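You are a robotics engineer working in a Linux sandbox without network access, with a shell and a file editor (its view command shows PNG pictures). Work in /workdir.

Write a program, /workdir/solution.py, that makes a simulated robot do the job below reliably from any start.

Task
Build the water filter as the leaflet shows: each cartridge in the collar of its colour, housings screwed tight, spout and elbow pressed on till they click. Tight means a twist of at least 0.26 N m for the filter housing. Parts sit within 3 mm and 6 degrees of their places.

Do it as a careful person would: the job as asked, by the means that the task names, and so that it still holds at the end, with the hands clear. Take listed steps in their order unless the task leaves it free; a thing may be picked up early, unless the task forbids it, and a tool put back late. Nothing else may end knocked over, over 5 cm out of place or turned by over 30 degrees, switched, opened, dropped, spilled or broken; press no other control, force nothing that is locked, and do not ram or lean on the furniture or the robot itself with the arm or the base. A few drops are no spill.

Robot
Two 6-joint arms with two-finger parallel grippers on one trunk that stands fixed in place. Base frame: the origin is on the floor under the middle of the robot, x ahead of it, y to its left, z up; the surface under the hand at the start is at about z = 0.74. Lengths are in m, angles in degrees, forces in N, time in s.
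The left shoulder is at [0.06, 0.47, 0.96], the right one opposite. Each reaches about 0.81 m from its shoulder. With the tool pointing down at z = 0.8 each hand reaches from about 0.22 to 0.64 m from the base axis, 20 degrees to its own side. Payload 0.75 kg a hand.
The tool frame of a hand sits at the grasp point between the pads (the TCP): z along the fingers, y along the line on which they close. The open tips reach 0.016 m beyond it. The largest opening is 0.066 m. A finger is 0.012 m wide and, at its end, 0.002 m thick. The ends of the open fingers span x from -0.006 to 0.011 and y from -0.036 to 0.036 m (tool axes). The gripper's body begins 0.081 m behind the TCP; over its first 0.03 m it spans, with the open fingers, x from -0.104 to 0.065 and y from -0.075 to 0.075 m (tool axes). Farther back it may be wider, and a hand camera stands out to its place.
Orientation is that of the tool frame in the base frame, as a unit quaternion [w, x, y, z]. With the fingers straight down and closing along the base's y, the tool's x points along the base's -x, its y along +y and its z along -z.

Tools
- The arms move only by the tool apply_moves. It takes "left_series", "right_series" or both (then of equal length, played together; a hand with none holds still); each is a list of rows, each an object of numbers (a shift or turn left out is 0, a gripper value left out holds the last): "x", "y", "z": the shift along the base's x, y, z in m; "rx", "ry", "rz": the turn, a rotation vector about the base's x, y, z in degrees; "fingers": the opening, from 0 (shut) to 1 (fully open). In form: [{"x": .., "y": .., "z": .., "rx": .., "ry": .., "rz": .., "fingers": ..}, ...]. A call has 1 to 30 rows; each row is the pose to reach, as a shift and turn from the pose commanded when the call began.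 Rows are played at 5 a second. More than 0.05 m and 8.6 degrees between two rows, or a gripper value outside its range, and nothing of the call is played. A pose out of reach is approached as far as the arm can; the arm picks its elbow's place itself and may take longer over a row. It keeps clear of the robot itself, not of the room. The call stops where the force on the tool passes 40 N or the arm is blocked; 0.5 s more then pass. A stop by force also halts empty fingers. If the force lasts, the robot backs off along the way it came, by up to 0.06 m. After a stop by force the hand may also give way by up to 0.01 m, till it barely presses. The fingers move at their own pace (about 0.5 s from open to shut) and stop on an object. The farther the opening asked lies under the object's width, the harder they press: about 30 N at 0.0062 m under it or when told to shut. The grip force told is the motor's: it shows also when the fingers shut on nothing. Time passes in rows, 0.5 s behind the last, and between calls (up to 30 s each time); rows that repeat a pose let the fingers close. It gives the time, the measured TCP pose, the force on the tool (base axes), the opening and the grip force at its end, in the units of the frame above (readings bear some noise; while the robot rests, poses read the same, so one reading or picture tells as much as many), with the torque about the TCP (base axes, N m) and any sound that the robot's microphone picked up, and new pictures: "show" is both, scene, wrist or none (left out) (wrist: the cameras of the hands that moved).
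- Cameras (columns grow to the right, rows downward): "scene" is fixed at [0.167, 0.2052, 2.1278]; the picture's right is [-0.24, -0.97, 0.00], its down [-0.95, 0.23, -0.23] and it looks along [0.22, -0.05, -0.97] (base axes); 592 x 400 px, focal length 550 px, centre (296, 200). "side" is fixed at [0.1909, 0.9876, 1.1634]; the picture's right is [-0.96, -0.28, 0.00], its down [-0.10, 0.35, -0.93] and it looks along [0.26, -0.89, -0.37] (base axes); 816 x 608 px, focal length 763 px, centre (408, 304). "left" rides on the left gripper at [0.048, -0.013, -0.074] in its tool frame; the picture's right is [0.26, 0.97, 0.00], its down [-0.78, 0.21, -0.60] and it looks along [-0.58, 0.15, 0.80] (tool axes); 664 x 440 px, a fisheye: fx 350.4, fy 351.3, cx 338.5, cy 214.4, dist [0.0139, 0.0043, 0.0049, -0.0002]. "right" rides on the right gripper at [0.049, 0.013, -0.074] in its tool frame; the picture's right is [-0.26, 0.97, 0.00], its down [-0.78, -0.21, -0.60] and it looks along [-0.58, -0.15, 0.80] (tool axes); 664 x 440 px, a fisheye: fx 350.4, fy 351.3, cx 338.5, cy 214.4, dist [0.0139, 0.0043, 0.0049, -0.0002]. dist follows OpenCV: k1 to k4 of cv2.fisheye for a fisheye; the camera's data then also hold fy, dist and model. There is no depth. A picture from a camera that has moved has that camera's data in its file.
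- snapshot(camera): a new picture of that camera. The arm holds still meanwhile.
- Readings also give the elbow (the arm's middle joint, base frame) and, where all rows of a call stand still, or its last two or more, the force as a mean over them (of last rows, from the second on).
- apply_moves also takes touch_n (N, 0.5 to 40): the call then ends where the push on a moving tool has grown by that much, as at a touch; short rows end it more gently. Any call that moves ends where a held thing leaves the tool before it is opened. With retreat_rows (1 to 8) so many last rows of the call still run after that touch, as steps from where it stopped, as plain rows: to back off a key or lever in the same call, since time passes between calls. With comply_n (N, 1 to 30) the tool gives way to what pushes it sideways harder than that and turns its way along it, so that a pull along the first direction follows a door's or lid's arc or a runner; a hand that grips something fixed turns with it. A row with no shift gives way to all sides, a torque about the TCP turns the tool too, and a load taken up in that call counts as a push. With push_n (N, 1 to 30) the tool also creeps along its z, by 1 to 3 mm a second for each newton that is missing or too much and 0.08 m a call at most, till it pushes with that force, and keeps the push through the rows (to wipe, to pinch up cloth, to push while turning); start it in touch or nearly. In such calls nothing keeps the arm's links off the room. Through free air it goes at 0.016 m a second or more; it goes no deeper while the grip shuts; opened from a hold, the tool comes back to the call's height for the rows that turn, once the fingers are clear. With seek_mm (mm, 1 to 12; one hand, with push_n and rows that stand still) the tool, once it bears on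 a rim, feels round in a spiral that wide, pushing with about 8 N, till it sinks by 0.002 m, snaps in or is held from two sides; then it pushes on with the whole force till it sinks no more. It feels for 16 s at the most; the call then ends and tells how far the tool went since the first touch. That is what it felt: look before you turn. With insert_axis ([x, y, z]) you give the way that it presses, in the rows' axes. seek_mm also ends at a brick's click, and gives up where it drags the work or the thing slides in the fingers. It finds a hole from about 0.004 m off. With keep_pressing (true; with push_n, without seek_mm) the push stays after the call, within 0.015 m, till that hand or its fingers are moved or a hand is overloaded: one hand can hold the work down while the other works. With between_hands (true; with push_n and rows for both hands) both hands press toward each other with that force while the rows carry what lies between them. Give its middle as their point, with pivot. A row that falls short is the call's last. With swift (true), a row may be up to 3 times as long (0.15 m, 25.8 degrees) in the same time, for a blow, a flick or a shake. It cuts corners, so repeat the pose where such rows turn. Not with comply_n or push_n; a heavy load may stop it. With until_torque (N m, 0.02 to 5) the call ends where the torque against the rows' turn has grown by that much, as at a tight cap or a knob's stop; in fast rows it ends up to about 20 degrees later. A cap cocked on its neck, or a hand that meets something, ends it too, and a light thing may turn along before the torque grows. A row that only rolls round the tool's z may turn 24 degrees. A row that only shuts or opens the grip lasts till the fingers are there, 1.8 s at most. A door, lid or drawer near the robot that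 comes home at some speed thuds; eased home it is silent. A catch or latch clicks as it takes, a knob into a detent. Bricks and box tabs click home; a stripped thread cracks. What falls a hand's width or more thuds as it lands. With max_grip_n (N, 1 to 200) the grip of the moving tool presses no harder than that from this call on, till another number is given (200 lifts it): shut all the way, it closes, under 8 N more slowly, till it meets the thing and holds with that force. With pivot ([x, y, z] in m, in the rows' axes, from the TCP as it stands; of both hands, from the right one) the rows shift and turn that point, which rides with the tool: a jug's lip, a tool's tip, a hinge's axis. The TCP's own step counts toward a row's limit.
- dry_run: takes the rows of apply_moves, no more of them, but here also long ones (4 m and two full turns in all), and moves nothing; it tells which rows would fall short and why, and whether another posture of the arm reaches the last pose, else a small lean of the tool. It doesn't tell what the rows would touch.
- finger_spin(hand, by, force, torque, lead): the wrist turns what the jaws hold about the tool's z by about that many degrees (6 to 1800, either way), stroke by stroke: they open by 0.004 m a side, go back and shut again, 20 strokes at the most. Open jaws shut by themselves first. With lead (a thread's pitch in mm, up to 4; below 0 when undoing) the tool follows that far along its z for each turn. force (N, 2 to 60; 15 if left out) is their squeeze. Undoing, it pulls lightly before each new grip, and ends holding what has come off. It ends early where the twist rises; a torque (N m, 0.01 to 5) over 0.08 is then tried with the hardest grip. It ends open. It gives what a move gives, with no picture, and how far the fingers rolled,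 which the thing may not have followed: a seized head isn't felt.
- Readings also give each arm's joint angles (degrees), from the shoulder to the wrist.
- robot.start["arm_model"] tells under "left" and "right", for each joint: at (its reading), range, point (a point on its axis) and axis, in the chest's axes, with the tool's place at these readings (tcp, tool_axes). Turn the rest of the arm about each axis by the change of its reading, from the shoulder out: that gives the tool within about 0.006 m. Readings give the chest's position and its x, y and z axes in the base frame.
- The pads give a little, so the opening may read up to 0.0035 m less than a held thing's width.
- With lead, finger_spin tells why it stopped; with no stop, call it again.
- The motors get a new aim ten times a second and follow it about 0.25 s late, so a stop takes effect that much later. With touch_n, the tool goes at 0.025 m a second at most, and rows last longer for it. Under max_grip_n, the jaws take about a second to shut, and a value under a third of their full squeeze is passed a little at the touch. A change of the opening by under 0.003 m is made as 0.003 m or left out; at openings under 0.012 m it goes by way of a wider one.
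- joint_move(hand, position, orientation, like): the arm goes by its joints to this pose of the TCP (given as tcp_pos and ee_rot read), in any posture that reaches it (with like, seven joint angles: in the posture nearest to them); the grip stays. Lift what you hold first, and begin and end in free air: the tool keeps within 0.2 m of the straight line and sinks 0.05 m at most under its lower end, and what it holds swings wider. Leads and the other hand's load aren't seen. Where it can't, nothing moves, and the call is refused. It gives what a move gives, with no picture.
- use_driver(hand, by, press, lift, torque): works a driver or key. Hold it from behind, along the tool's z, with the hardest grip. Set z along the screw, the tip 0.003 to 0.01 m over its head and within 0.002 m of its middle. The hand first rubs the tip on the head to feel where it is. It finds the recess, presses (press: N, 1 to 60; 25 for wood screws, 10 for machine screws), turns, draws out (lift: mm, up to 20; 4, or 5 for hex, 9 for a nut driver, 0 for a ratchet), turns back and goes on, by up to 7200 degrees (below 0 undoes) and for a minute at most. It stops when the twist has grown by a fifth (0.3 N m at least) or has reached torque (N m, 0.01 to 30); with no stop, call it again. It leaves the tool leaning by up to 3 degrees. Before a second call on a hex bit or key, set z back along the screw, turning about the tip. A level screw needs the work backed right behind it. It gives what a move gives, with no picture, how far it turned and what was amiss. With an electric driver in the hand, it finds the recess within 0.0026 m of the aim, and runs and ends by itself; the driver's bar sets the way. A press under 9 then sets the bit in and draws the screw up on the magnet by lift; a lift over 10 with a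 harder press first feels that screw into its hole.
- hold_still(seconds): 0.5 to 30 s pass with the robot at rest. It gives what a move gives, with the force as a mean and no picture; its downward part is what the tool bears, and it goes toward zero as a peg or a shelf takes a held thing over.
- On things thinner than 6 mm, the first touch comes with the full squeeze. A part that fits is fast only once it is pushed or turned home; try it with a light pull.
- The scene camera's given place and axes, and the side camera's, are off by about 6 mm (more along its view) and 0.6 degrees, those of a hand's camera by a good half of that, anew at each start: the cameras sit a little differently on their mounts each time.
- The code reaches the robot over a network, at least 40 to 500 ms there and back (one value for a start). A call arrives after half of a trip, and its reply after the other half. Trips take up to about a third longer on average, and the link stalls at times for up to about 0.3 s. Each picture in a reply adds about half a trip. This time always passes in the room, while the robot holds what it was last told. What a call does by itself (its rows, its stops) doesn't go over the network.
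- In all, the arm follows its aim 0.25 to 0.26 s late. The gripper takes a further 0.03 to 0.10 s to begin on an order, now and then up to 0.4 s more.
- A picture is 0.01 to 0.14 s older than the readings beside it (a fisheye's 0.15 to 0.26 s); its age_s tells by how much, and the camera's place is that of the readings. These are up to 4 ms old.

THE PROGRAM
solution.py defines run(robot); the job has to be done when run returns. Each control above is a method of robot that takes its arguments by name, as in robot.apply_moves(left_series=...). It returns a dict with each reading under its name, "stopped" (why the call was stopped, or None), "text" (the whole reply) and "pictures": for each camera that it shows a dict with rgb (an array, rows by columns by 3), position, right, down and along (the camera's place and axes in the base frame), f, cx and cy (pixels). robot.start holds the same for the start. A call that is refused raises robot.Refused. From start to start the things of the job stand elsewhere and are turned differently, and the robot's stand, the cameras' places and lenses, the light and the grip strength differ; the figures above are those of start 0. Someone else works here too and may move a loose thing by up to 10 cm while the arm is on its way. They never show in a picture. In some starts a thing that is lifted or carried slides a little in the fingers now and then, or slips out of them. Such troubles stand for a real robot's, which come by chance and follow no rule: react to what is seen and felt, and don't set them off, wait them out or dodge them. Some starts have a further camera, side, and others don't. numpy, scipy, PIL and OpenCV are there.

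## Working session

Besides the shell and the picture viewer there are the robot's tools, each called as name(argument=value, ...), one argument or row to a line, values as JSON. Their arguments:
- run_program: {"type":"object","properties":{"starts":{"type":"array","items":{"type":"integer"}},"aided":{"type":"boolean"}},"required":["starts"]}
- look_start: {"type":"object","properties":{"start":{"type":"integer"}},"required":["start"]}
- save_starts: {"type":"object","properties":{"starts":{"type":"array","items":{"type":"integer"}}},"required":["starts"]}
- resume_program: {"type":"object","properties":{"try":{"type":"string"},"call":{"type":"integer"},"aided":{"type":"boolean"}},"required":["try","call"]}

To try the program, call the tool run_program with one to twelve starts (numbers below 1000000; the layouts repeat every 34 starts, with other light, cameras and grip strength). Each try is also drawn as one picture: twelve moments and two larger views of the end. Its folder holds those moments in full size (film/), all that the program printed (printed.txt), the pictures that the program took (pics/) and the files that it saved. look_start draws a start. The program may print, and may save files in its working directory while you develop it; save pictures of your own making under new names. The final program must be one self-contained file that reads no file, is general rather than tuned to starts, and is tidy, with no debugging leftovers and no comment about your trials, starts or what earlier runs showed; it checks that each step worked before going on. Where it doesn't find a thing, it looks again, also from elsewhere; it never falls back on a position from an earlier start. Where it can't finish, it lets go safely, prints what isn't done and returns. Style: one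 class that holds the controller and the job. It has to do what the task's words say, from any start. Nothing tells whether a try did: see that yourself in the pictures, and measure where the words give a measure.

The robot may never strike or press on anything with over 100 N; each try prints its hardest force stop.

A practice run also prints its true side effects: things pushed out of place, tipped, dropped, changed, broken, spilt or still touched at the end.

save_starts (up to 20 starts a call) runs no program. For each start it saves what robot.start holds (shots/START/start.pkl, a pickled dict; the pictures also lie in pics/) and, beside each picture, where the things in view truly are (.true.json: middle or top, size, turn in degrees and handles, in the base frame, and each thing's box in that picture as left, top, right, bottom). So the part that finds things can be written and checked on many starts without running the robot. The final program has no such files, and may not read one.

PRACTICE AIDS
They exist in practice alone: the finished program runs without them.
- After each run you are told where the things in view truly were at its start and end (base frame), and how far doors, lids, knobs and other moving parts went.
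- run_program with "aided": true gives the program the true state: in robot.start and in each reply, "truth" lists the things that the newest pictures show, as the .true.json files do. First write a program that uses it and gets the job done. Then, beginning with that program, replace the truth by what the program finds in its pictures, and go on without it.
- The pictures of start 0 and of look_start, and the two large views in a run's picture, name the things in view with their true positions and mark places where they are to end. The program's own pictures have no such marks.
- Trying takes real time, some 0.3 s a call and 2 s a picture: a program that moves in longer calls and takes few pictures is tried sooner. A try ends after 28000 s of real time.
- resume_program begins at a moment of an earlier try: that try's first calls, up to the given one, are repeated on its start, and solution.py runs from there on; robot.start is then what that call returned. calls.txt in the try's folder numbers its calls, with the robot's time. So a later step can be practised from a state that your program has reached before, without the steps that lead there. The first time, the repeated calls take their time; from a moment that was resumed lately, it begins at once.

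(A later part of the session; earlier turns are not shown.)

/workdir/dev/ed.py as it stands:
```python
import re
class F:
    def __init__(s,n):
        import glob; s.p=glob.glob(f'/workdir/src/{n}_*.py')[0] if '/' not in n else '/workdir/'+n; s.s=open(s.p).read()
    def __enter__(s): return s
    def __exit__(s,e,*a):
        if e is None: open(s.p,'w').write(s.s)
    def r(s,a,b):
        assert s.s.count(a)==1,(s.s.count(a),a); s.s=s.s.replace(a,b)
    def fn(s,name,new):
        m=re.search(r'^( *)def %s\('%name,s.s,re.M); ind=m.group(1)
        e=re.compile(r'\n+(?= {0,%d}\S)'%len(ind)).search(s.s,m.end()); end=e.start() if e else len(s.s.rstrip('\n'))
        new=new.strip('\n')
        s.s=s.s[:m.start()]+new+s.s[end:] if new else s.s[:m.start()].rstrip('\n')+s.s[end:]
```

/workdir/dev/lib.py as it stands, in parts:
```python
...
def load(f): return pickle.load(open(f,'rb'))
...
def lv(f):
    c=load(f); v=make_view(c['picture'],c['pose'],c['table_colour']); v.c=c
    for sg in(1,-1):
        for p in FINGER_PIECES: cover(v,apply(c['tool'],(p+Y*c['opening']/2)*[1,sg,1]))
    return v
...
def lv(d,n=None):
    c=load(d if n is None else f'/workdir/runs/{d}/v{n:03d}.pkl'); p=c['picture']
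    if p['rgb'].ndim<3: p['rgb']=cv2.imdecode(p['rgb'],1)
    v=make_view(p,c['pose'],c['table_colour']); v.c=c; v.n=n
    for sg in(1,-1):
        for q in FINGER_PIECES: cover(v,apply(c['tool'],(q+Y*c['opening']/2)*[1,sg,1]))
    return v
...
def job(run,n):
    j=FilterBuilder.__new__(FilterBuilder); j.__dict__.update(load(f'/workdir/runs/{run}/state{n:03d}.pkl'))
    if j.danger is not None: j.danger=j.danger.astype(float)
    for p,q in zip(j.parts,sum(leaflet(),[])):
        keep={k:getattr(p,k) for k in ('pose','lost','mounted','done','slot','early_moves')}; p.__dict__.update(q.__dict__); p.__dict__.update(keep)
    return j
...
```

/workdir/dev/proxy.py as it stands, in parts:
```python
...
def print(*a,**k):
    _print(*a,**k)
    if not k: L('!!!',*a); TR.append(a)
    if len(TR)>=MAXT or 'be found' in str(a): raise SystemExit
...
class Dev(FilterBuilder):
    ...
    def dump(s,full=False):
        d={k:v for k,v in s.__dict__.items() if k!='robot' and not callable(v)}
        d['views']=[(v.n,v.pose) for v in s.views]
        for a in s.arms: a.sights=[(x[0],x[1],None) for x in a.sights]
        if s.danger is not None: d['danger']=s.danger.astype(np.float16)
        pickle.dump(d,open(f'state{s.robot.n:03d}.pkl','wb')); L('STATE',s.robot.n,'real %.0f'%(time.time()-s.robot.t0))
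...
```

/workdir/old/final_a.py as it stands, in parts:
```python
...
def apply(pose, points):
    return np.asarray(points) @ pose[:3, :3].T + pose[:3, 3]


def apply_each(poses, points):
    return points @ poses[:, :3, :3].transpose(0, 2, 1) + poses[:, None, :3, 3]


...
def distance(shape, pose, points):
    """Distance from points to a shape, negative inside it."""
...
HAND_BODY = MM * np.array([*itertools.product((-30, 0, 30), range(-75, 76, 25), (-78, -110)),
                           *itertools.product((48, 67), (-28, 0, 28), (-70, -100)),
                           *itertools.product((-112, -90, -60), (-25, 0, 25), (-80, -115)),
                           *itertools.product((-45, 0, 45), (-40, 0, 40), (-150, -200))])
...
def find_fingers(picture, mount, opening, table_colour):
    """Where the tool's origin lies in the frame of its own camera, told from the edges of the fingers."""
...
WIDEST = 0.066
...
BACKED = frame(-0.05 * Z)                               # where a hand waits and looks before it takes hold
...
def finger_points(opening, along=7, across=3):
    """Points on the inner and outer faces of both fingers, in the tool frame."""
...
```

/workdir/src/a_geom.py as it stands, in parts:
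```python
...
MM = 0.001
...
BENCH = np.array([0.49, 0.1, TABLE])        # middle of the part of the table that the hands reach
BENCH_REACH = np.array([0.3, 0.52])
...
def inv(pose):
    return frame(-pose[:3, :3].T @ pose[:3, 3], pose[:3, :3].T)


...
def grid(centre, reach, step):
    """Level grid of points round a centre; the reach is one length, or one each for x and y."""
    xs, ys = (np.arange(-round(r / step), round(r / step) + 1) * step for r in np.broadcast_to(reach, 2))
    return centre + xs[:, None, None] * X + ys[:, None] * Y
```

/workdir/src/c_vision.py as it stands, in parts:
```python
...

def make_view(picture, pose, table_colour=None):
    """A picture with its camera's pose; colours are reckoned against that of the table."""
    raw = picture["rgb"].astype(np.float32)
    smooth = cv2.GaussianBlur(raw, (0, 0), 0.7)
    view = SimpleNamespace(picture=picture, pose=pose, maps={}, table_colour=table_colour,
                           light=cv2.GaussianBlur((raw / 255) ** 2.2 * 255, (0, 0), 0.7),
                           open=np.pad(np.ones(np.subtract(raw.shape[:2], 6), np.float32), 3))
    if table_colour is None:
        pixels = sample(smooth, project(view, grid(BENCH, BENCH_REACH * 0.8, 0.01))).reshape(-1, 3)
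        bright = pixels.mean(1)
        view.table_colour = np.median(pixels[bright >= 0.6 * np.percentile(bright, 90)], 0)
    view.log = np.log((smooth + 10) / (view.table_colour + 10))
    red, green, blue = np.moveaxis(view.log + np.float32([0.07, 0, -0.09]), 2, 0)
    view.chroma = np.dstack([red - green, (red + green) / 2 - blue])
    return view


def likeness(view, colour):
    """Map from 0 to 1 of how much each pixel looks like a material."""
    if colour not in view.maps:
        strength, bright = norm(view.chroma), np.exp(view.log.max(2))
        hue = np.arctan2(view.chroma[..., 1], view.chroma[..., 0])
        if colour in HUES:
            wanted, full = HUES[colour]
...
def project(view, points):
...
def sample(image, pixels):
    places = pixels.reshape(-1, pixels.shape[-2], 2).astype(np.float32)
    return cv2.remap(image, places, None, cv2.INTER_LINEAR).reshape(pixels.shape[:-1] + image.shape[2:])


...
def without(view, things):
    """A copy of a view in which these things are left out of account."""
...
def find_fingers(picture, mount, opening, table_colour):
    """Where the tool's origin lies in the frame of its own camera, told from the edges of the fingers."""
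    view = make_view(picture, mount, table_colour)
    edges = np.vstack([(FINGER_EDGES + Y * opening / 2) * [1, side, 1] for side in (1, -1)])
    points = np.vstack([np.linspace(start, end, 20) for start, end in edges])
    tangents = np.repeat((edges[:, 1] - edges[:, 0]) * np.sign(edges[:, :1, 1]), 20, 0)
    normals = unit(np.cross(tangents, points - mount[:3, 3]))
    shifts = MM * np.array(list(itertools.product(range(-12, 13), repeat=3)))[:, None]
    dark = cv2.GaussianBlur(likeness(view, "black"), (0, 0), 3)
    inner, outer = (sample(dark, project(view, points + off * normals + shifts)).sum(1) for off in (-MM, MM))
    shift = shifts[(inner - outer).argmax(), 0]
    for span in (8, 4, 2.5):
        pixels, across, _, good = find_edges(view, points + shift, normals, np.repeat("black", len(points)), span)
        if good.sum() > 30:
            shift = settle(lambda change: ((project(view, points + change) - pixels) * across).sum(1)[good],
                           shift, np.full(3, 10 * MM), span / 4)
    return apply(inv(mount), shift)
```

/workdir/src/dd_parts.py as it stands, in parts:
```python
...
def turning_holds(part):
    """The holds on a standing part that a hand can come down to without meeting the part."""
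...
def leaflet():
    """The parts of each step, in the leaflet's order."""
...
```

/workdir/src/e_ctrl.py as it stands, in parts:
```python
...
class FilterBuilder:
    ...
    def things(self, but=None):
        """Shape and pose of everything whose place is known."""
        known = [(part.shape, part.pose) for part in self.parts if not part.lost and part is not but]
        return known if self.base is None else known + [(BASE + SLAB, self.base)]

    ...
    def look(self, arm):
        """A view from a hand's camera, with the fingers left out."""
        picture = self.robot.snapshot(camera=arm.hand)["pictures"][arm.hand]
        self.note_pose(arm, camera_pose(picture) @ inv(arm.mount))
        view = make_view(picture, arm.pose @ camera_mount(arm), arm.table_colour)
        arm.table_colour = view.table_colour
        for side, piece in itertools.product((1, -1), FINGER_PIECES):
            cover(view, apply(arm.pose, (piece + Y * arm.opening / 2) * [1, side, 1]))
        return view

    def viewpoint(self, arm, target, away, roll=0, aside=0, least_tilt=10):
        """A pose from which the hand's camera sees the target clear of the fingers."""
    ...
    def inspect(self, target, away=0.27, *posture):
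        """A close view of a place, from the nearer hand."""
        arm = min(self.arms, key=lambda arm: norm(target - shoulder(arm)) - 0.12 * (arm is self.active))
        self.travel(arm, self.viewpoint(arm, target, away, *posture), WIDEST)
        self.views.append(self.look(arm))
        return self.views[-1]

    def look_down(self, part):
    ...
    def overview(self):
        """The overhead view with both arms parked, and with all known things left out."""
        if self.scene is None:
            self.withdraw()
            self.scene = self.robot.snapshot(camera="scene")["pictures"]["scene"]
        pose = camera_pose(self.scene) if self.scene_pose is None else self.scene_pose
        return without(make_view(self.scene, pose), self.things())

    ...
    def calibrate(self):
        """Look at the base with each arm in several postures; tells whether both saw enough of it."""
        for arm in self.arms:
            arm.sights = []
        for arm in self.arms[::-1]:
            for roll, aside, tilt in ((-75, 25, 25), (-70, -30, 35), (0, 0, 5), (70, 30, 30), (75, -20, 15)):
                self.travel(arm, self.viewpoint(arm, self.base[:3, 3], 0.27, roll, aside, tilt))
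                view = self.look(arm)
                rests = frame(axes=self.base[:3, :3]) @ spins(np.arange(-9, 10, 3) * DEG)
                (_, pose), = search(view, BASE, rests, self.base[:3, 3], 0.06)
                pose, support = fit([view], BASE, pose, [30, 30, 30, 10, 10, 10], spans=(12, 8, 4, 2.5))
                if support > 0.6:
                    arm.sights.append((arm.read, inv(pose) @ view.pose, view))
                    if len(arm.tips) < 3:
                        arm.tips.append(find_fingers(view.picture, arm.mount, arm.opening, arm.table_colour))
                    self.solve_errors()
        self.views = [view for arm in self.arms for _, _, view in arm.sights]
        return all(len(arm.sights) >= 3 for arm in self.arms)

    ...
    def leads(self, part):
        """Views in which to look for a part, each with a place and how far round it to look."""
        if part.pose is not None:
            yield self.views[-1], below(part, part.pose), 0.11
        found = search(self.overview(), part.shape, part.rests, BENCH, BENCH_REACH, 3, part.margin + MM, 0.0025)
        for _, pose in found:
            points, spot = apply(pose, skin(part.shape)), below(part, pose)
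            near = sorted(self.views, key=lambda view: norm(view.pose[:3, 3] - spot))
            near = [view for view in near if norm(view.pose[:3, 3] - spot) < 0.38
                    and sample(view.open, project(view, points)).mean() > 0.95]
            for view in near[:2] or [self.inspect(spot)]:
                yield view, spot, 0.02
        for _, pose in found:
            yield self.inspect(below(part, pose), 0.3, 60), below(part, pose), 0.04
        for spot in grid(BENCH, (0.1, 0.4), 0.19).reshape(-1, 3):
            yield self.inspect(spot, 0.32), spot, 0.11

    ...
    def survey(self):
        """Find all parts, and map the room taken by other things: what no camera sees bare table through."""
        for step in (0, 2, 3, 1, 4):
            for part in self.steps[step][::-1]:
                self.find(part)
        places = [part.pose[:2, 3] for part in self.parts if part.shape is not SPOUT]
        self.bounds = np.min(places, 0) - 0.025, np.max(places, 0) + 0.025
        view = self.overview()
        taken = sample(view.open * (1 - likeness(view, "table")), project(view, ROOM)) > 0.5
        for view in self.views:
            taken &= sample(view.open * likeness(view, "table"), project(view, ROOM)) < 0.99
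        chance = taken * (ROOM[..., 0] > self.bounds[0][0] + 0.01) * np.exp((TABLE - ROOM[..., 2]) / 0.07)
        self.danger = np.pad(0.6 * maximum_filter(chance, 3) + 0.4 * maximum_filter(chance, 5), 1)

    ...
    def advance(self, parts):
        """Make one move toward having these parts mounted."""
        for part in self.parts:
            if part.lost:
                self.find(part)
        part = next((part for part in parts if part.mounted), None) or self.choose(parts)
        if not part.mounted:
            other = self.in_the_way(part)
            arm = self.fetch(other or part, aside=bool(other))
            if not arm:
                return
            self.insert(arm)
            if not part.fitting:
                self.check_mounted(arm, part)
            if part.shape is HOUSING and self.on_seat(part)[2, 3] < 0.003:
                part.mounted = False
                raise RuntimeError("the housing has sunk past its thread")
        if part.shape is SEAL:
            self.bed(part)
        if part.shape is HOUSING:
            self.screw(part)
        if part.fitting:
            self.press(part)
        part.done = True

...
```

run_program(
  starts=[108,109,110,111,112,113,114,115,116,117,118,119],
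)

```text
start 108: the program ran to its end; ended at 1791 s after 729 calls; force stops 0; side effects: none; picture: runs/057_start108/film.png
truly, at the start (base frame, m): filter base middle [0.503, 0.11, 0.763], turned -90.0 degrees; housing seal middle [0.344, 0.331, 0.743], turned -92.0 degrees; sediment cartridge middle [0.669, 0.331, 0.795], turned -170.0 degrees; centring ring middle [0.369, 0.1, 0.746], turned 170.0 degrees; housing seal middle [0.397, 0.206, 0.743], turned -143.0 degrees; carbon cartridge middle [0.604, 0.229, 0.795], turned 39.0 degrees; centring ring middle [0.384, 0.011, 0.746], turned 8.0 degrees; housing seal middle [0.637, 0.075, 0.743], turned -107.0 degrees; resin cartridge middle [0.425, 0.406, 0.795], turned -14.0 degrees; centring ring middle [0.396, -0.115, 0.746], turned 6.0 degrees; filter housing middle [0.534, 0.406, 0.798], turned -10.0 degrees; filter housing middle [0.709, -0.135, 0.798], turned -89.0 degrees; filter housing middle [0.628, -0.046, 0.798], turned 141.0 degrees; inlet elbow middle [0.359, 0.4, 0.755], turned -125.0 degrees; swivel spout middle [0.567, -0.163, 0.749], turned 119.0 degrees; spout holder middle [0.498, -0.118, 0.751], turned -90.0 degrees
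truly, at the end (base frame, m): filter base middle [0.5, 0.108, 0.763], turned -91.0 degrees; housing seal middle [0.5, 0.19, 0.769], turned -120.0 degrees; sediment cartridge middle [0.5, 0.19, 0.821], turned -156.0 degrees; centring ring middle [0.499, 0.108, 0.872], turned 169.0 degrees; housing seal middle [0.499, 0.109, 0.769], turned -115.0 degrees; carbon cartridge middle [0.499, 0.108, 0.821], turned 53.0 degrees; centring ring middle [0.501, 0.191, 0.872], turned 59.0 degrees; housing seal middle [0.497, 0.026, 0.769], turned -95.0 degrees; resin cartridge middle [0.498, 0.027, 0.821], turned -179.0 degrees; centring ring middle [0.499, 0.027, 0.872], turned 23.0 degrees; filter housing middle [0.501, 0.19, 0.83], turned -139.0 degrees; filter housing middle [0.5, 0.108, 0.83], turned -83.0 degrees; filter housing middle [0.498, 0.027, 0.83], turned 130.0 degrees; inlet elbow middle [0.51, 0.251, 0.785], turned -92.0 degrees; swivel spout middle [0.472, -0.034, 0.848], turned -91.0 degrees; tall thumb nut middle [0.378, 0.567, 0.775], turned -90.0 degrees
The water filter is built.

start 109: the program ran to its end; ended at 1507 s after 650 calls; force stops 0; side effects: none; picture: runs/057_start109/film.png
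truly, at the start (base frame, m): filter base middle [0.453, 0.11, 0.763], turned -90.0 degrees; housing seal middle [0.342, 0.394, 0.743], turned 119.0 degrees; sediment cartridge middle [0.545, 0.329, 0.795], turned -124.0 degrees; centring ring middle [0.316, 0.103, 0.746], turned 125.0 degrees; housing seal middle [0.452, 0.348, 0.743], turned 74.0 degrees; carbon cartridge middle [0.582, 0.185, 0.795], turned 99.0 degrees; centring ring middle [0.312, -0.008, 0.746], turned -159.0 degrees; housing seal middle [0.345, 0.236, 0.743], turned 180.0 degrees; resin cartridge middle [0.626, 0.392, 0.795], turned 117.0 degrees; centring ring middle [0.317, -0.098, 0.746], turned 104.0 degrees; filter housing middle [0.582, 0.101, 0.798], turned 67.0 degrees; filter housing middle [0.611, 0.006, 0.798], turned 145.0 degrees; filter housing middle [0.667, -0.114, 0.798], turned -105.0 degrees; inlet elbow middle [0.306, 0.301, 0.755], turned 171.0 degrees; swivel spout middle [0.581, -0.078, 0.749], turned -157.0 degrees; spout holder middle [0.454, -0.119, 0.751], turned -104.0 degrees
truly, at the end (base frame, m): filter base middle [0.452, 0.11, 0.763], turned -91.0 degrees; housing seal middle [0.452, 0.192, 0.769], turned 103.0 degrees; sediment cartridge middle [0.452, 0.192, 0.821], turned 176.0 degrees; centring ring middle [0.452, 0.111, 0.872], turned 170.0 degrees; housing seal middle [0.451, 0.11, 0.769], turned 79.0 degrees; carbon cartridge middle [0.452, 0.11, 0.821], turned 176.0 degrees; centring ring middle [0.452, 0.191, 0.872], turned -40.0 degrees; housing seal middle [0.45, 0.028, 0.769], turned 165.0 degrees; resin cartridge middle [0.451, 0.028, 0.821], turned 137.0 degrees; centring ring middle [0.45, 0.028, 0.872], turned 119.0 degrees; filter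 housing middle [0.451, 0.028, 0.83], turned 42.0 degrees; filter housing middle [0.452, 0.11, 0.83], turned 152.0 degrees; filter housing middle [0.452, 0.192, 0.83], turned -74.0 degrees; inlet elbow middle [0.46, 0.253, 0.785], turned -91.0 degrees; swivel spout middle [0.425, -0.032, 0.848], turned -91.0 degrees; tall thumb nut middle [0.328, 0.567, 0.775], turned -90.0 degrees
Trying again: the left hand has come down on something.
The water filter is built.

start 110: the simulator could not run this start; take another

start 111: the simulator could not run this start; take another

start 112: the program ran to its end; ended at 1487 s after 737 calls; force stops 0; side effects: none; picture: runs/057_start112/film.png
truly, at the start (base frame, m): filter base middle [0.453, 0.06, 0.763], turned -90.0 degrees; housing seal middle [0.328, 0.229, 0.743], turned -72.0 degrees; sediment cartridge middle [0.594, 0.191, 0.795], turned -180.0 degrees; centring ring middle [0.324, 0.08, 0.746], turned 162.0 degrees; housing seal middle [0.433, 0.37, 0.743], turned 79.0 degrees; carbon cartridge middle [0.314, 0.007, 0.795], turned 86.0 degrees; centring ring middle [0.362, -0.069, 0.746], turned 95.0 degrees; housing seal middle [0.596, 0.335, 0.743], turned 54.0 degrees; resin cartridge middle [0.306, 0.152, 0.795], turned -160.0 degrees; centring ring middle [0.293, -0.102, 0.746], turned -97.0 degrees; filter housing middle [0.59, 0.081, 0.798], turned -42.0 degrees; filter housing middle [0.591, -0.028, 0.798], turned 3.0 degrees; filter housing middle [0.577, -0.151, 0.798], turned 140.0 degrees; inlet elbow middle [0.343, 0.361, 0.755], turned -150.0 degrees; swivel spout middle [0.372, -0.211, 0.753], turned 92.0 degrees; spout holder middle [0.424, -0.195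, 0.751], turned -112.0 degrees
truly, at the end (base frame, m): filter base middle [0.453, 0.06, 0.763], turned -90.0 degrees; housing seal middle [0.452, -0.022, 0.769], turned -28.0 degrees; sediment cartridge middle [0.453, 0.142, 0.821], turned 168.0 degrees; centring ring middle [0.454, 0.06, 0.872], turned -168.0 degrees; housing seal middle [0.453, 0.142, 0.769], turned 47.0 degrees; carbon cartridge middle [0.453, 0.06, 0.821], turned 71.0 degrees; centring ring middle [0.453, 0.142, 0.872], turned -128.0 degrees; housing seal middle [0.452, 0.06, 0.769], turned 23.0 degrees; resin cartridge middle [0.453, -0.022, 0.821], turned -160.0 degrees; centring ring middle [0.453, -0.022, 0.872], turned -52.0 degrees; filter housing middle [0.453, 0.142, 0.83], turned -67.0 degrees; filter housing middle [0.453, 0.06, 0.83], turned 3.0 degrees; filter housing middle [0.453, -0.022, 0.83], turned 73.0 degrees; inlet elbow middle [0.46, 0.203, 0.785], turned -91.0 degrees; swivel spout middle [0.427, -0.082, 0.848], turned -92.0 degrees; swivel lug middle [0.323, 0.652, 0.746], turned -90.0 degrees
Trying again: the housing isn't in its place.
Trying again: the housing isn't in the fingers.
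The water filter is built.

start 113: the program did not end by itself; ended at 161 s after 60 calls; force stops 0; side effects: wf seal0 is still touched; picture: runs/057_start113/film.png
truly, at the start (base frame, m): filter base middle [0.451, 0.094, 0.763], turned -94.0 degrees; housing seal middle [0.332, 0.272, 0.743], turned 118.0 degrees; sediment cartridge middle [0.544, 0.31, 0.795], turned -25.0 degrees; centring ring middle [0.317, -0.015, 0.746], turned 113.0 degrees; housing seal middle [0.418, 0.317, 0.743], turned 98.0 degrees; carbon cartridge middle [0.407, 0.442, 0.795], turned 51.0 degrees; centring ring middle [0.32, -0.24, 0.746], turned 91.0 degrees; housing seal middle [0.334, 0.129, 0.743], turned -99.0 degrees; resin cartridge middle [0.567, 0.43, 0.795], turned -105.0 degrees; centring ring middle [0.442, -0.203, 0.746], turned -92.0 degrees; filter housing middle [0.586, 0.06, 0.798], turned 174.0 degrees; filter housing middle [0.592, 0.164, 0.798], turned 107.0 degrees; filter housing middle [0.647, -0.091, 0.798], turned 49.0 degrees; inlet elbow middle [0.312, 0.371, 0.755], turned 75.0 degrees; swivel spout middle [0.344, 0.034, 0.756], turned 173.0 degrees; new cartridge middle [0.498, -0.285, 0.776], turned -90.0 degrees
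truly, at the end (base frame, m): filter base middle [0.451, 0.094, 0.763], turned -94.0 degrees; housing seal middle [0.458, 0.173, 0.798], turned 93.0 degrees; sediment cartridge middle [0.544, 0.31, 0.795], turned -25.0 degrees; centring ring middle [0.317, -0.015, 0.746], turned 113.0 degrees; housing seal middle [0.418, 0.317, 0.743], turned 98.0 degrees; carbon cartridge middle [0.407, 0.442, 0.795], turned 51.0 degrees; centring ring middle [0.32, -0.24, 0.746], turned 91.0 degrees; housing seal middle [0.334, 0.129, 0.743], turned -99.0 degrees; resin cartridge middle [0.567, 0.43, 0.795], turned -105.0 degrees; centring ring middle [0.442, -0.203, 0.746], turned -92.0 degrees; filter housing middle [0.586, 0.06, 0.798], turned 174.0 degrees; filter housing middle [0.592, 0.164, 0.798], turned 107.0 degrees; filter housing middle [0.647, -0.091, 0.798], turned 49.0 degrees; inlet elbow middle [0.312, 0.371, 0.755], turned 75.0 degrees; swivel spout middle [0.344, 0.034, 0.756], turned 173.0 degrees; spout holder middle [0.448, -0.118, 0.751], turned -90.0 degrees

start 114: the program did not end by itself; ended at 63 s after 20 calls; force stops 0; side effects: none; picture: runs/057_start114/film.png
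truly, at the start (base frame, m): filter base middle [0.409, 0.021, 0.763], turned -85.0 degrees; housing seal middle [0.331, 0.269, 0.743], turned -169.0 degrees; sediment cartridge middle [0.544, 0.165, 0.795], turned 49.0 degrees; centring ring middle [0.276, -0.053, 0.746], turned -94.0 degrees; housing seal middle [0.296, 0.131, 0.743], turned -105.0 degrees; carbon cartridge middle [0.563, 0.089, 0.795], turned -104.0 degrees; centring ring middle [0.264, -0.151, 0.746], turned -50.0 degrees; housing seal middle [0.287, 0.026, 0.743], turned -156.0 degrees; resin cartridge middle [0.497, 0.247, 0.795], turned -8.0 degrees; centring ring middle [0.309, -0.27, 0.746], turned -86.0 degrees; filter housing middle [0.577, -0.018, 0.798], turned -93.0 degrees; filter housing middle [0.553, -0.146, 0.798], turned -60.0 degrees; filter housing middle [0.555, -0.293, 0.798], turned -141.0 degrees; inlet elbow middle [0.56, 0.361, 0.755], turned -85.0 degrees; swivel spout middle [0.403, -0.264, 0.752], turned 99.0 degrees; grinder motor middle [0.457, 0.65, 0.814], turned -90.0 degrees
truly, at the end (base frame, m): filter base middle [0.409, 0.021, 0.763], turned -85.0 degrees; housing seal middle [0.331, 0.269, 0.743], turned -169.0 degrees; sediment cartridge middle [0.544, 0.165, 0.795], turned 49.0 degrees; centring ring middle [0.276, -0.053, 0.746], turned -94.0 degrees; housing seal middle [0.296, 0.131, 0.743], turned -105.0 degrees; carbon cartridge middle [0.563, 0.089, 0.795], turned -104.0 degrees; centring ring middle [0.264, -0.151, 0.746], turned -50.0 degrees; housing seal middle [0.287, 0.026, 0.743], turned -156.0 degrees; resin cartridge middle [0.497, 0.247, 0.795], turned -8.0 degrees; centring ring middle [0.309, -0.27, 0.746], turned -86.0 degrees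; filter housing middle [0.577, -0.018, 0.798], turned -93.0 degrees; filter housing middle [0.553, -0.146, 0.798], turned -60.0 degrees; filter housing middle [0.555, -0.293, 0.798], turned -141.0 degrees; inlet elbow middle [0.56, 0.361, 0.755], turned -85.0 degrees; swivel spout middle [0.403, -0.264, 0.752], turned 99.0 degrees; tall thumb nut middle [0.278, 0.383, 0.775], turned -90.0 degrees

start 115: the program did not end by itself; ended at 135 s after 49 calls; force stops 0; side effects: none; picture: runs/057_start115/film.png
truly, at the start (base frame, m): filter base middle [0.453, 0.11, 0.763], turned -90.0 degrees; housing seal middle [0.47, 0.438, 0.743], turned 9.0 degrees; sediment cartridge middle [0.584, 0.248, 0.795], turned 44.0 degrees; centring ring middle [0.331, 0.047, 0.746], turned 82.0 degrees; housing seal middle [0.304, 0.267, 0.743], turned -2.0 degrees; carbon cartridge middle [0.309, 0.363, 0.795], turned -90.0 degrees; centring ring middle [0.322, -0.057, 0.746], turned -17.0 degrees; housing seal middle [0.349, 0.159, 0.743], turned 155.0 degrees; resin cartridge middle [0.505, 0.346, 0.795], turned -79.0 degrees; centring ring middle [0.305, -0.162, 0.746], turned -28.0 degrees; filter housing middle [0.581, 0.149, 0.798], turned 154.0 degrees; filter housing middle [0.574, -0.001, 0.798], turned -109.0 degrees; filter housing middle [0.476, -0.212, 0.798], turned -36.0 degrees; inlet elbow middle [0.629, 0.426, 0.755], turned -85.0 degrees; swivel spout middle [0.612, -0.153, 0.749], turned -178.0 degrees; spout holder middle [0.448, -0.118, 0.751], turned -90.0 degrees
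truly, at the end (base frame, m): filter base middle [0.453, 0.11, 0.763], turned -90.0 degrees; housing seal middle [0.47, 0.438, 0.743], turned 9.0 degrees; sediment cartridge middle [0.584, 0.248, 0.795], turned 44.0 degrees; centring ring middle [0.331, 0.047, 0.746], turned 82.0 degrees; housing seal middle [0.304, 0.267, 0.743], turned -2.0 degrees; carbon cartridge middle [0.309, 0.363, 0.795], turned -90.0 degrees; centring ring middle [0.322, -0.057, 0.746], turned -17.0 degrees; housing seal middle [0.349, 0.159, 0.743], turned 155.0 degrees; resin cartridge middle [0.505, 0.346, 0.795], turned -79.0 degrees; centring ring middle [0.305, -0.162, 0.746], turned -28.0 degrees; filter housing middle [0.581, 0.149, 0.798], turned 154.0 degrees; filter housing middle [0.574, -0.001, 0.798], turned -109.0 degrees; filter housing middle [0.476, -0.212, 0.798], turned -36.0 degrees; inlet elbow middle [0.629, 0.426, 0.755], turned -85.0 degrees; swivel spout middle [0.612, -0.153, 0.749], turned -178.0 degrees; grind ring middle [0.593, 0.55, 0.76], turned -90.0 degrees

start 116: the program ran to its end; ended at 1675 s after 720 calls; force stops 0; side effects: none; picture: runs/057_start116/film.png
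truly, at the start (base frame, m): filter base middle [0.403, 0.06, 0.763], turned -90.0 degrees; housing seal middle [0.377, 0.28, 0.743], turned -179.0 degrees; sediment cartridge middle [0.49, 0.168, 0.795], turned 79.0 degrees; centring ring middle [0.293, 0.016, 0.746], turned -80.0 degrees; housing seal middle [0.288, 0.177, 0.743], turned -84.0 degrees; carbon cartridge middle [0.597, 0.373, 0.795], turned 116.0 degrees; centring ring middle [0.302, -0.053, 0.746], turned 91.0 degrees; housing seal middle [0.255, -0.14, 0.743], turned -31.0 degrees; resin cartridge middle [0.387, 0.355, 0.795], turned -109.0 degrees; centring ring middle [0.514, 0.1, 0.746], turned -10.0 degrees; filter housing middle [0.518, -0.081, 0.798], turned -120.0 degrees; filter housing middle [0.512, -0.173, 0.798], turned -98.0 degrees; filter housing middle [0.42, -0.261, 0.798], turned 94.0 degrees; inlet elbow middle [0.465, 0.35, 0.755], turned -115.0 degrees; swivel spout middle [0.325, -0.212, 0.749], turned 129.0 degrees; spout holder middle [0.398, -0.168, 0.751], turned -90.0 degrees
truly, at the end (base frame, m): filter base middle [0.405, 0.06, 0.763], turned -89.0 degrees; housing seal middle [0.405, 0.061, 0.769], turned 122.0 degrees; sediment cartridge middle [0.405, 0.143, 0.821], turned 65.0 degrees; centring ring middle [0.406, 0.06, 0.872], turned -59.0 degrees; housing seal middle [0.403, 0.143, 0.769], turned -40.0 degrees; carbon cartridge middle [0.406, 0.06, 0.821], turned 58.0 degrees; centring ring middle [0.407, -0.021, 0.872], turned 79.0 degrees; housing seal middle [0.407, -0.022, 0.769], turned 57.0 degrees; resin cartridge middle [0.407, -0.021, 0.821], turned 131.0 degrees; centring ring middle [0.405, 0.143, 0.872], turned -6.0 degrees; filter housing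 middle [0.405, 0.06, 0.83], turned -174.0 degrees; filter housing middle [0.407, -0.022, 0.83], turned -108.0 degrees; filter housing middle [0.404, 0.142, 0.83], turned -125.0 degrees; inlet elbow middle [0.41, 0.203, 0.785], turned -91.0 degrees; swivel spout middle [0.382, -0.083, 0.848], turned -88.0 degrees; swivel lug middle [0.273, 0.651, 0.746], turned -90.0 degrees
Trying again: the right hand has come down on something.
The water filter is built.

start 117: the program ran to its end; ended at 1535 s after 625 calls; force stops 0; side effects: none; picture: runs/057_start117/film.png
truly, at the start (base frame, m): filter base middle [0.444, 0.199, 0.763], turned -85.0 degrees; housing seal middle [0.314, 0.407, 0.743], turned 47.0 degrees; sediment cartridge middle [0.439, 0.532, 0.795], turned 173.0 degrees; centring ring middle [0.621, 0.069, 0.746], turned -53.0 degrees; housing seal middle [0.314, 0.214, 0.743], turned 122.0 degrees; carbon cartridge middle [0.554, 0.31, 0.795], turned -35.0 degrees; centring ring middle [0.293, 0.105, 0.746], turned -80.0 degrees; housing seal middle [0.431, 0.449, 0.743], turned 40.0 degrees; resin cartridge middle [0.722, 0.465, 0.795], turned -116.0 degrees; centring ring middle [0.29, 0.013, 0.746], turned -22.0 degrees; filter housing middle [0.589, 0.161, 0.798], turned -107.0 degrees; filter housing middle [0.326, -0.095, 0.798], turned 116.0 degrees; filter housing middle [0.583, -0.11, 0.798], turned 55.0 degrees; inlet elbow middle [0.519, 0.501, 0.755], turned -45.0 degrees; swivel spout middle [0.466, -0.048, 0.752], turned 71.0 degrees; knurled clamp nut middle [0.393, -0.185, 0.753], turned -90.0 degrees
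truly, at the end (base frame, m): filter base middle [0.445, 0.199, 0.763], turned -86.0 degrees; housing seal middle [0.45, 0.118, 0.769], turned -5.0 degrees; sediment cartridge middle [0.439, 0.28, 0.821], turned 72.0 degrees; centring ring middle [0.451, 0.117, 0.872], turned -50.0 degrees; housing seal middle [0.438, 0.28, 0.769], turned 169.0 degrees; carbon cartridge middle [0.444, 0.199, 0.821], turned 74.0 degrees; centring ring middle [0.439, 0.28, 0.872], turned -32.0 degrees; housing seal middle [0.445, 0.198, 0.769], turned -19.0 degrees; resin cartridge middle [0.451, 0.117, 0.821], turned -128.0 degrees; centring ring middle [0.444, 0.198, 0.872], turned 87.0 degrees; filter housing middle [0.451, 0.117, 0.83], turned -82.0 degrees; filter housing middle [0.438, 0.281, 0.83], turned 154.0 degrees; filter housing middle [0.445, 0.199, 0.83], turned 154.0 degrees; inlet elbow middle [0.441, 0.342, 0.785], turned -85.0 degrees; swivel spout middle [0.43, 0.055, 0.848], turned -87.0 degrees; tall thumb nut middle [0.328, 0.667, 0.775], turned -90.0 degrees
The water filter is built.

start 118: the program ran to its end; ended at 1989 s after 795 calls; force stops 0; side effects: none; picture: runs/057_start118/film.png
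truly, at the start (base frame, m): filter base middle [0.37, 0.113, 0.763], turned -95.0 degrees; housing seal middle [0.259, 0.307, 0.743], turned -79.0 degrees; sediment cartridge middle [0.541, 0.423, 0.795], turned 177.0 degrees; centring ring middle [0.261, 0.091, 0.746], turned -18.0 degrees; housing seal middle [0.241, 0.175, 0.743], turned 155.0 degrees; carbon cartridge middle [0.574, 0.281, 0.795], turned 98.0 degrees; centring ring middle [0.254, -0.007, 0.746], turned 50.0 degrees; housing seal middle [0.262, 0.395, 0.743], turned 138.0 degrees; resin cartridge middle [0.371, 0.333, 0.795], turned 9.0 degrees; centring ring middle [0.257, -0.097, 0.746], turned -55.0 degrees; filter housing middle [0.535, 0.123, 0.798], turned 112.0 degrees; filter housing middle [0.564, -0.044, 0.798], turned -130.0 degrees; filter housing middle [0.589, -0.137, 0.798], turned -163.0 degrees; inlet elbow middle [0.504, 0.332, 0.755], turned -126.0 degrees; swivel spout middle [0.366, -0.198, 0.752], turned 90.0 degrees; spout holder middle [0.398, -0.118, 0.751], turned -90.0 degrees
truly, at the end (base frame, m): filter base middle [0.37, 0.118, 0.763], turned -98.0 degrees; housing seal middle [0.37, 0.119, 0.769], turned -117.0 degrees; sediment cartridge middle [0.381, 0.199, 0.821], turned -162.0 degrees; centring ring middle [0.382, 0.199, 0.872], turned -144.0 degrees; housing seal middle [0.358, 0.037, 0.769], turned 162.0 degrees; carbon cartridge middle [0.371, 0.118, 0.821], turned 76.0 degrees; centring ring middle [0.371, 0.118, 0.872], turned -1.0 degrees; housing seal middle [0.381, 0.199, 0.769], turned 67.0 degrees; resin cartridge middle [0.359, 0.037, 0.821], turned 46.0 degrees; centring ring middle [0.36, 0.037, 0.872], turned 113.0 degrees; filter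 housing middle [0.382, 0.199, 0.83], turned 171.0 degrees; filter housing middle [0.37, 0.118, 0.83], turned -133.0 degrees; filter housing middle [0.359, 0.037, 0.83], turned 180.0 degrees; inlet elbow middle [0.398, 0.259, 0.785], turned -95.0 degrees; swivel spout middle [0.325, -0.02, 0.848], turned -98.0 degrees; tall thumb nut middle [0.278, 0.567, 0.775], turned -90.0 degrees
Trying again: the spout didn't go in.
Trying again: the spout didn't go in.
The water filter is built.

start 119: the program ran to its end; ended at 1654 s after 659 calls; force stops 0; side effects: none; picture: runs/057_start119/film.png
truly, at the start (base frame, m): filter base middle [0.46, 0.199, 0.763], turned -91.0 degrees; housing seal middle [0.316, 0.383, 0.743], turned -14.0 degrees; sediment cartridge middle [0.457, 0.417, 0.795], turned 37.0 degrees; centring ring middle [0.399, -0.152, 0.746], turned -112.0 degrees; housing seal middle [0.335, 0.271, 0.743], turned -88.0 degrees; carbon cartridge middle [0.567, 0.158, 0.795], turned -130.0 degrees; centring ring middle [0.291, -0.141, 0.746], turned -98.0 degrees; housing seal middle [0.316, 0.174, 0.743], turned -149.0 degrees; resin cartridge middle [0.554, 0.478, 0.795], turned -55.0 degrees; centring ring middle [0.336, 0.073, 0.746], turned 62.0 degrees; filter housing middle [0.542, -0.148, 0.798], turned 121.0 degrees; filter housing middle [0.62, 0.061, 0.798], turned -177.0 degrees; filter housing middle [0.575, -0.034, 0.798], turned -109.0 degrees; inlet elbow middle [0.566, 0.28, 0.755], turned -124.0 degrees; swivel spout middle [0.386, -0.021, 0.753], turned -19.0 degrees; spout holder middle [0.419, -0.028, 0.751], turned -87.0 degrees
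truly, at the end (base frame, m): filter base middle [0.46, 0.2, 0.763], turned -92.0 degrees; housing seal middle [0.459, 0.2, 0.769], turned -46.0 degrees; sediment cartridge middle [0.463, 0.282, 0.821], turned 111.0 degrees; centring ring middle [0.458, 0.118, 0.872], turned 33.0 degrees; housing seal middle [0.462, 0.282, 0.769], turned -75.0 degrees; carbon cartridge middle [0.461, 0.2, 0.821], turned -160.0 degrees; centring ring middle [0.461, 0.2, 0.872], turned -39.0 degrees; housing seal middle [0.458, 0.119, 0.769], turned 177.0 degrees; resin cartridge middle [0.458, 0.118, 0.821], turned 123.0 degrees; centring ring middle [0.463, 0.282, 0.872], turned 92.0 degrees; filter housing middle [0.462, 0.282, 0.83], turned 14.0 degrees; filter housing middle [0.46, 0.2, 0.83], turned 155.0 degrees; filter housing middle [0.457, 0.118, 0.83], turned 151.0 degrees; inlet elbow middle [0.472, 0.343, 0.785], turned -91.0 degrees; swivel spout middle [0.43, 0.059, 0.848], turned -93.0 degrees; tall thumb nut middle [0.328, 0.617, 0.775], turned -90.0 degrees
Trying again: the seal isn't where it was.
Trying again: the spout isn't in the fingers.
The water filter is built.
```

```bash
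cd /workdir/dev && cat lib.py | head -60; cat > _e2.py <<'EOF'
from ed import F
with F('c') as f:
    f.fn('make_view', '''
def make_view(picture, pose, table_colour=None):
    """A picture with its camera's pose, the colour of the table in it, and a mask of the pixels that count."""
    view = SimpleNamespace(picture=picture, pose=pose, table_colour=table_colour,
                           open=np.pad(np.ones(np.subtract(picture["rgb"].shape[:2], 6), np.float32), 3))
    if table_colour is None:
        smooth = cv2.GaussianBlur(picture["rgb"].astype(np.float32), (0, 0), 0.7)
        pixels = sample(smooth, project(view, grid(BENCH, BENCH_REACH * 0.8, 0.01))).reshape(-1, 3)
        bright = pixels.mean(1)
        view.table_colour = np.median(pixels[bright >= 0.6 * np.percentile(bright, 90)], 0)
    return view


def developed(view):
    """A copy of a view with its colours reckoned against that of the table; it is too bulky to be kept."""
    raw = view.picture["rgb"].astype(np.float32)
    view = SimpleNamespace(**{**vars(view), "maps": {}})
    view.light = cv2.GaussianBlur((raw / 255) ** 2.2 * 255, (0, 0), 0.7)
    view.log = np.log((cv2.GaussianBlur(raw, (0, 0), 0.7) + 10) / (view.table_colour + 10))
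    red, green, blue = np.moveaxis(view.log + np.float32([0.07, 0, -0.09]), 2, 0)
    view.chroma = np.dstack([red - green, (red + green) / 2 - blue])
    return view
''')
    f.r('    view = make_view(picture, mount, table_colour)\n', '    view = developed(make_view(picture, mount, table_colour))\n')
    f.r('''    inner, outer = (sample(dark, project(view, points + off * normals + shifts)).sum(1) for off in (-MM, MM))
''', '''    inner, outer = (np.concatenate([sample(dark, project(view, points + off * normals + some)).sum(1)
                                    for some in np.split(shifts, 25)]) for off in (-MM, MM))
''')
with F('e') as f:
    f.r('''* [1, side, 1]))
        return view
''', '''* [1, side, 1]))
        self.views.append(view)
        return developed(view)
''')
    f.r('''        self.views.append(self.look(arm))
        return self.views[-1]
''', '''        return self.look(arm)
''')
    f.r('return without(make_view(self.scene, pose), self.things())', 'return without(developed(make_view(self.scene, pose)), self.things())')
    f.r('inv(pose) @ view.pose, view))', 'inv(pose) @ view.pose, self.views[-1]))')
    f.r('yield self.views[-1], below', 'yield developed(self.views[-1]), below')
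    f.r('''            for view in near[:2] or [self.inspect(spot)]:
''', '''            for view in map(developed, near[:2]) if near else [self.inspect(spot)]:
''')
    f.r('''        for view in self.views:
            taken &=''', '''        for view in map(developed, self.views):
            taken &=''')
    f.r('''        """Make one move toward having these parts mounted."""
''', '''        """Make one move toward having these parts mounted."""
        self.views = []
''')
EOF
python3 _e2.py && rm _e2.py; grep -n "self.views\|sights" ../src/e_ctrl.py; ls ../runs/053_start105/state*
```

```text
import glob,pickle,sys,time,json
sys.path.insert(0,'/workdir/dev')
for _f in sorted(glob.glob('/workdir/src/*.py')): exec(compile(open(_f).read(),_f,'exec'))
from mont import mont
from lay import things
from scipy.optimize import least_squares
np.set_printoptions(precision=2,suppress=True,linewidth=200)
def load(f): return pickle.load(open(f,'rb'))
def draw(v,items,z=2,crop=None,spacing=.012):
    im=cv2.resize(v.picture['rgb'][...,::-1],None,fx=z,fy=z,interpolation=cv2.INTER_CUBIC); U=[]
    for it in items:
        uv=project(v,apply(it[1],outline(it[0],it[1],v.pose[:3,3],spacing=spacing)[0])); U.append(uv)
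        for u in uv: cv2.circle(im,tuple((((u+.5)*z-.5)*16).round().clip(-1e6,1e6).astype(int).tolist()),12,it[2] if len(it)>2 else (0,255,0),-1,cv2.LINE_AA,4)
    if crop:
        u=U[0]; c=(u.min(0)+u.max(0))/2*z; im=cv2.warpAffine(im,np.float32([[1,0,round(crop[0]/2-c[0])],[0,1,round(crop[1]/2-c[1])]]),crop)
    return im
SH={'housing seal':SEAL,'centring ring':RING,'filter housing':HOUSING,'inlet elbow':ELBOW,'sediment cartridge':CARTRIDGES['yellow'],'carbon cartridge':CARTRIDGES['black'],'resin cartridge':CARTRIDGES['orange'],'filter base':BASE}
def tpose(t):
    T=frame([*t['centre'][:2],.74],rot(t['yaw']*DEG*Z))
    return T@frame([0,-.0075,0]) if 'elbow' in t['name'] else T

def spose(t,flip):
    return None
def lv(f):
    c=load(f); v=make_view(c['picture'],c['pose'],c['table_colour']); v.c=c
    for sg in(1,-1):
        for p in FINGER_PIECES: cover(v,apply(c['tool'],(p+Y*c['opening']/2)*[1,sg,1]))
    return v
def tp(t):
    T=frame([*t['centre'][:2],t['centre'][2]-t['size'][2]/2],rot(t['yaw']*DEG*Z))
    return T@frame([0,-.0075,0]) if 'elbow' in t['name'] else T
SN=dict(BASE=BASE,seal=SEAL,ring=RING,housing=HOUSING,elbow=ELBOW,spout=SPOUT,**CARTRIDGES)
def lv(d,n=None):
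    c=load(d if n is None else f'/workdir/runs/{d}/v{n:03d}.pkl'); p=c['picture']
    if p['rgb'].ndim<3: p['rgb']=cv2.imdecode(p['rgb'],1)
    v=make_view(p,c['pose'],c['table_colour']); v.c=c; v.n=n
    for sg in(1,-1):
        for q in FINGER_PIECES: cover(v,apply(c['tool'],(q+Y*c['opening']/2)*[1,sg,1]))
    return v
def fits(d):
    f=open(f'/workdir/runs/{d}/fits.pkl','rb'); o=[]
    while 1:
        try: r=pickle.load(f)
        except Exception: return o
        o.append(SimpleNamespace(d=d,n=r[0],name=r[1] if type(r[1])==str else 'built',shape=SN.get(r[1]) if type(r[1])==str else r[1],start=r[2],pose=r[3],su=r[4],spread=r[5],about=r[6],spans=r[7],others=[(SN.get(a,BASE+SLAB),b) for a,b in r[8]]))
def job(run,n):
    j=FilterBuilder.__new__(FilterBuilder); j.__dict__.update(load(f'/workdir/runs/{run}/state{n:03d}.pkl'))
    if j.danger is not None: j.danger=j.danger.astype(float)
    for p,q in zip(j.parts,sum(leaflet(),[])):
        keep={k:getattr(p,k) for k in ('pose','lost','mounted','done','slot','early_moves')}; p.__dict__.update(q.__dict__); p.__dict__.update(keep)
    return j
def states(run): return sorted(int(re.search(r'state(\d+)',f)[1]) for f in glob.glob(f'/workdir/runs/{run}/state*.pkl'))
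11:                                     sights=[], tips=[], load=None, hold=None) for hand in SIDES]
21:        self.views, self.failed = [], []
187:        self.views.append(view)
235:            arm.sights = []
244:                    arm.sights.append((arm.read, inv(pose) @ view.pose, self.views[-1]))
248:        self.views = [view for arm in self.arms for _, _, view in arm.sights]
249:        return all(len(arm.sights) >= 3 for arm in self.arms)
260:                for read, eye, view in arm.sights:
306:            yield developed(self.views[-1]), below(part, part.pose), 0.11
310:            near = sorted(self.views, key=lambda view: norm(view.pose[:3, 3] - spot))
323:            part.rests, self.scene, self.views = part.any_rests, None, []
350:        for view in map(developed, self.views):
862:        self.views = []
../runs/053_start105/state026.pkl
../runs/053_start105/state049.pkl
../runs/053_start105/state066.pkl
../runs/053_start105/state075.pkl
../runs/053_start105/state092.pkl
../runs/053_start105/state109.pkl
../runs/053_start105/state148.pkl
../runs/053_start105/state166.pkl
../runs/053_start105/state186.pkl
../runs/053_start105/state207.pkl
../runs/053_start105/state227.pkl
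../runs/053_start105/state244.pkl
../runs/053_start105/state262.pkl
../runs/053_start105/state299.pkl
../runs/053_start105/state339.pkl
../runs/053_start105/state352.pkl
../runs/053_start105/state374.pkl
../runs/053_start105/state416.pkl
../runs/053_start105/state428.pkl
../runs/053_start105/state449.pkl
../runs/053_start105/state486.pkl
../runs/053_start105/state499.pkl
../runs/053_start105/state523.pkl
../runs/053_start105/state635.pkl
../runs/053_start105/state654.pkl
```

```bash
cd /workdir/dev && python3 - <<'EOF'
from lib import *
P=[s[i] for s,i in((leaflet()[4],0),(leaflet()[4],1),(leaflet()[3],0))]
pickle.dump([turning_holds(p) for p in P],open('/tmp/th.pkl','wb'))
from ed import F
with F('src/dd_parts.py') as f:
    f.r('''    grips, hand = grips[grips[:, 2, 2] < -0.5], np.vstack([HAND_BODY, finger_points(WIDEST)])
    way = np.hstack([apply_each(grips @ BACKED, hand) + z * Z for z in np.arange(0, 0.16, 0.01)]
                    + [apply_each(grips, HAND_BODY - 0.02 * Z)])
    return grips[distance(part.shape, np.eye(4), way).min(1) > 0.018]
''','''    grips, hand = grips[grips[:, 2, 2] < -0.5], np.vstack([HAND_BODY, finger_points(WIDEST)])
    rise = np.arange(0, 0.16, 0.01)[:, None, None] * Z
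    ways = (np.vstack([*(apply(grip @ BACKED, hand) + rise), apply(grip, HAND_BODY - 0.02 * Z)]) for grip in grips)
    return grips[[distance(part.shape, np.eye(4), way).min() > 0.018 for way in ways]]
''')
EOF
python3 - <<'EOF'
from lib import *
P=[s[i] for s,i in((leaflet()[4],0),(leaflet()[4],1),(leaflet()[3],0))]
t=time.time(); print([np.array_equal(a,turning_holds(p)) for a,p in zip(load('/tmp/th.pkl'),P)],time.time()-t)
import importlib.util
sp=importlib.util.spec_from_file_location('old','/workdir/old/final_a.py'); old=importlib.util.module_from_spec(sp); sp.loader.exec_module(old)
R='053_start105'; j=job(R,523)
n=int(sorted(glob.glob(f'/workdir/runs/{R}/v*.pkl'))[2][-7:-4]); v=lv(R,n)
a=old.make_view(v.picture,v.pose); b=developed(make_view(v.picture,v.pose))
print([np.array_equal(getattr(a,k),getattr(b,k)) for k in ('light','log','chroma','open','table_colour')])
print(old.find_fingers(v.picture,j.arms[1].mount,0.066,v.table_colour)*1e3,find_fingers(v.picture,j.arms[1].mount,0.066,v.table_colour)*1e3)
EOF
cd /workdir; ls runs/057_start118/pics | grep png | tail -60 | tr '\n' ' '; cat dev/v.py; awk '{d=$2-p; p=$2; if($4=="snapshot")k++; if(d>9||($1>540&&$4=="snapshot"))printf "%s:%s(%s %.0f) ",$1,substr($4,1,1),k,d}' runs/057_start118/calls.txt | tail -c 1800
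```

```text
[True, True, True] 1.2514724731445312
[True, True, True, True, True]
[-2.6  -3.57 89.77] [-2.6  -3.57 89.77]
358_left.png 376_left.png 394_left.png 411_left.png 429_left.png 448_left.png 465_left.png 486_left.png 488_left.png 492_right.png 499_right.png 525_right.png 530_left.png 549_left.png 564_left.png 580_left.png 582_left.png 586_right.png 591_right.png 612_right.png 617_left.png 634_left.png 643_left.png 653_left.png 655_left.png 661_right.png 666_right.png 673_right.png 675_right.png 677_right.png 680_right.png 688_right.png 698_right.png 701_right.png 708_right.png 710_right.png 712_right.png 714_right.png 722_right.png 726_right.png 730_right.png 736_right.png 738_right.png 740_right.png 742_right.png 749_right.png 759_right.png 768_right.png 771_right.png 790_right.png 793_right.png 799_right.png 808_right.png 812_left.png 818_left.png 825_left.png 842_left.png 845_left.png 847_left.png 856_left.png # usage: v.py cols scale run:n,n,n ...
exec(open('/workdir/dev/lib.py').read())
import os; os.system("rm -f /workdir/dev/a.png"); ims=[];lab=[]
for a in sys.argv[3:]:
    d,ns=a.split(':'); d=d.replace('_','_start') if 'start' not in d else d; F=fits(d)
    for n in map(int,ns.split(',')):
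        v=lv(d,n); ims.append(draw(v,[(f.shape,f.pose,(0,255,0) if f.su>.5 else (255,0,255)) for f in F if f.n==n and f.shape],float(sys.argv[2]),spacing=.02)); lab.append(f'{d[9:]}:{n}')
mont(ims,int(sys.argv[1]),'/workdir/dev/a.png',1,lab)
5:a(1 10) 47:a(19 10) 63:s(24 30) 475:a(78 10) 557:s(86 1) 558:a(86 11) 562:s(87 0) 578:s(88 1) 582:a(88 10) 587:s(89 1) 597:s(90 1) 599:s(91 1) 600:a(91 23) 604:s(92 0) 609:s(93 1) 616:s(94 1) 618:s(95 1) 620:s(96 1) 621:a(96 21) 622:s(97 1) 630:s(98 1) 640:s(99 1) 641:a(99 22) 643:s(100 0) 644:a(100 13) 649:s(101 1) 651:s(102 1) 653:s(103 1) 654:a(103 21) 655:s(104 1) 663:s(105 1) 667:s(106 1) 668:a(106 23) 670:s(107 1) 671:a(107 13) 676:s(108 0) 678:s(109 1) 680:s(110 1) 681:a(110 22) 682:s(111 1) 689:s(112 0) 697:a(112 12) 698:s(113 1) 707:s(114 0) 708:a(114 10) 710:s(115 1) 729:s(116 1) 731:s(117 1) 737:s(118 1) 746:s(119 1) 747:a(119 20) 750:s(120 1) 756:s(121 1) 763:s(122 1) 779:s(123 1) 781:a(123 20) 782:s(124 1) 784:s(125 1) 793:s(126 1) 
```

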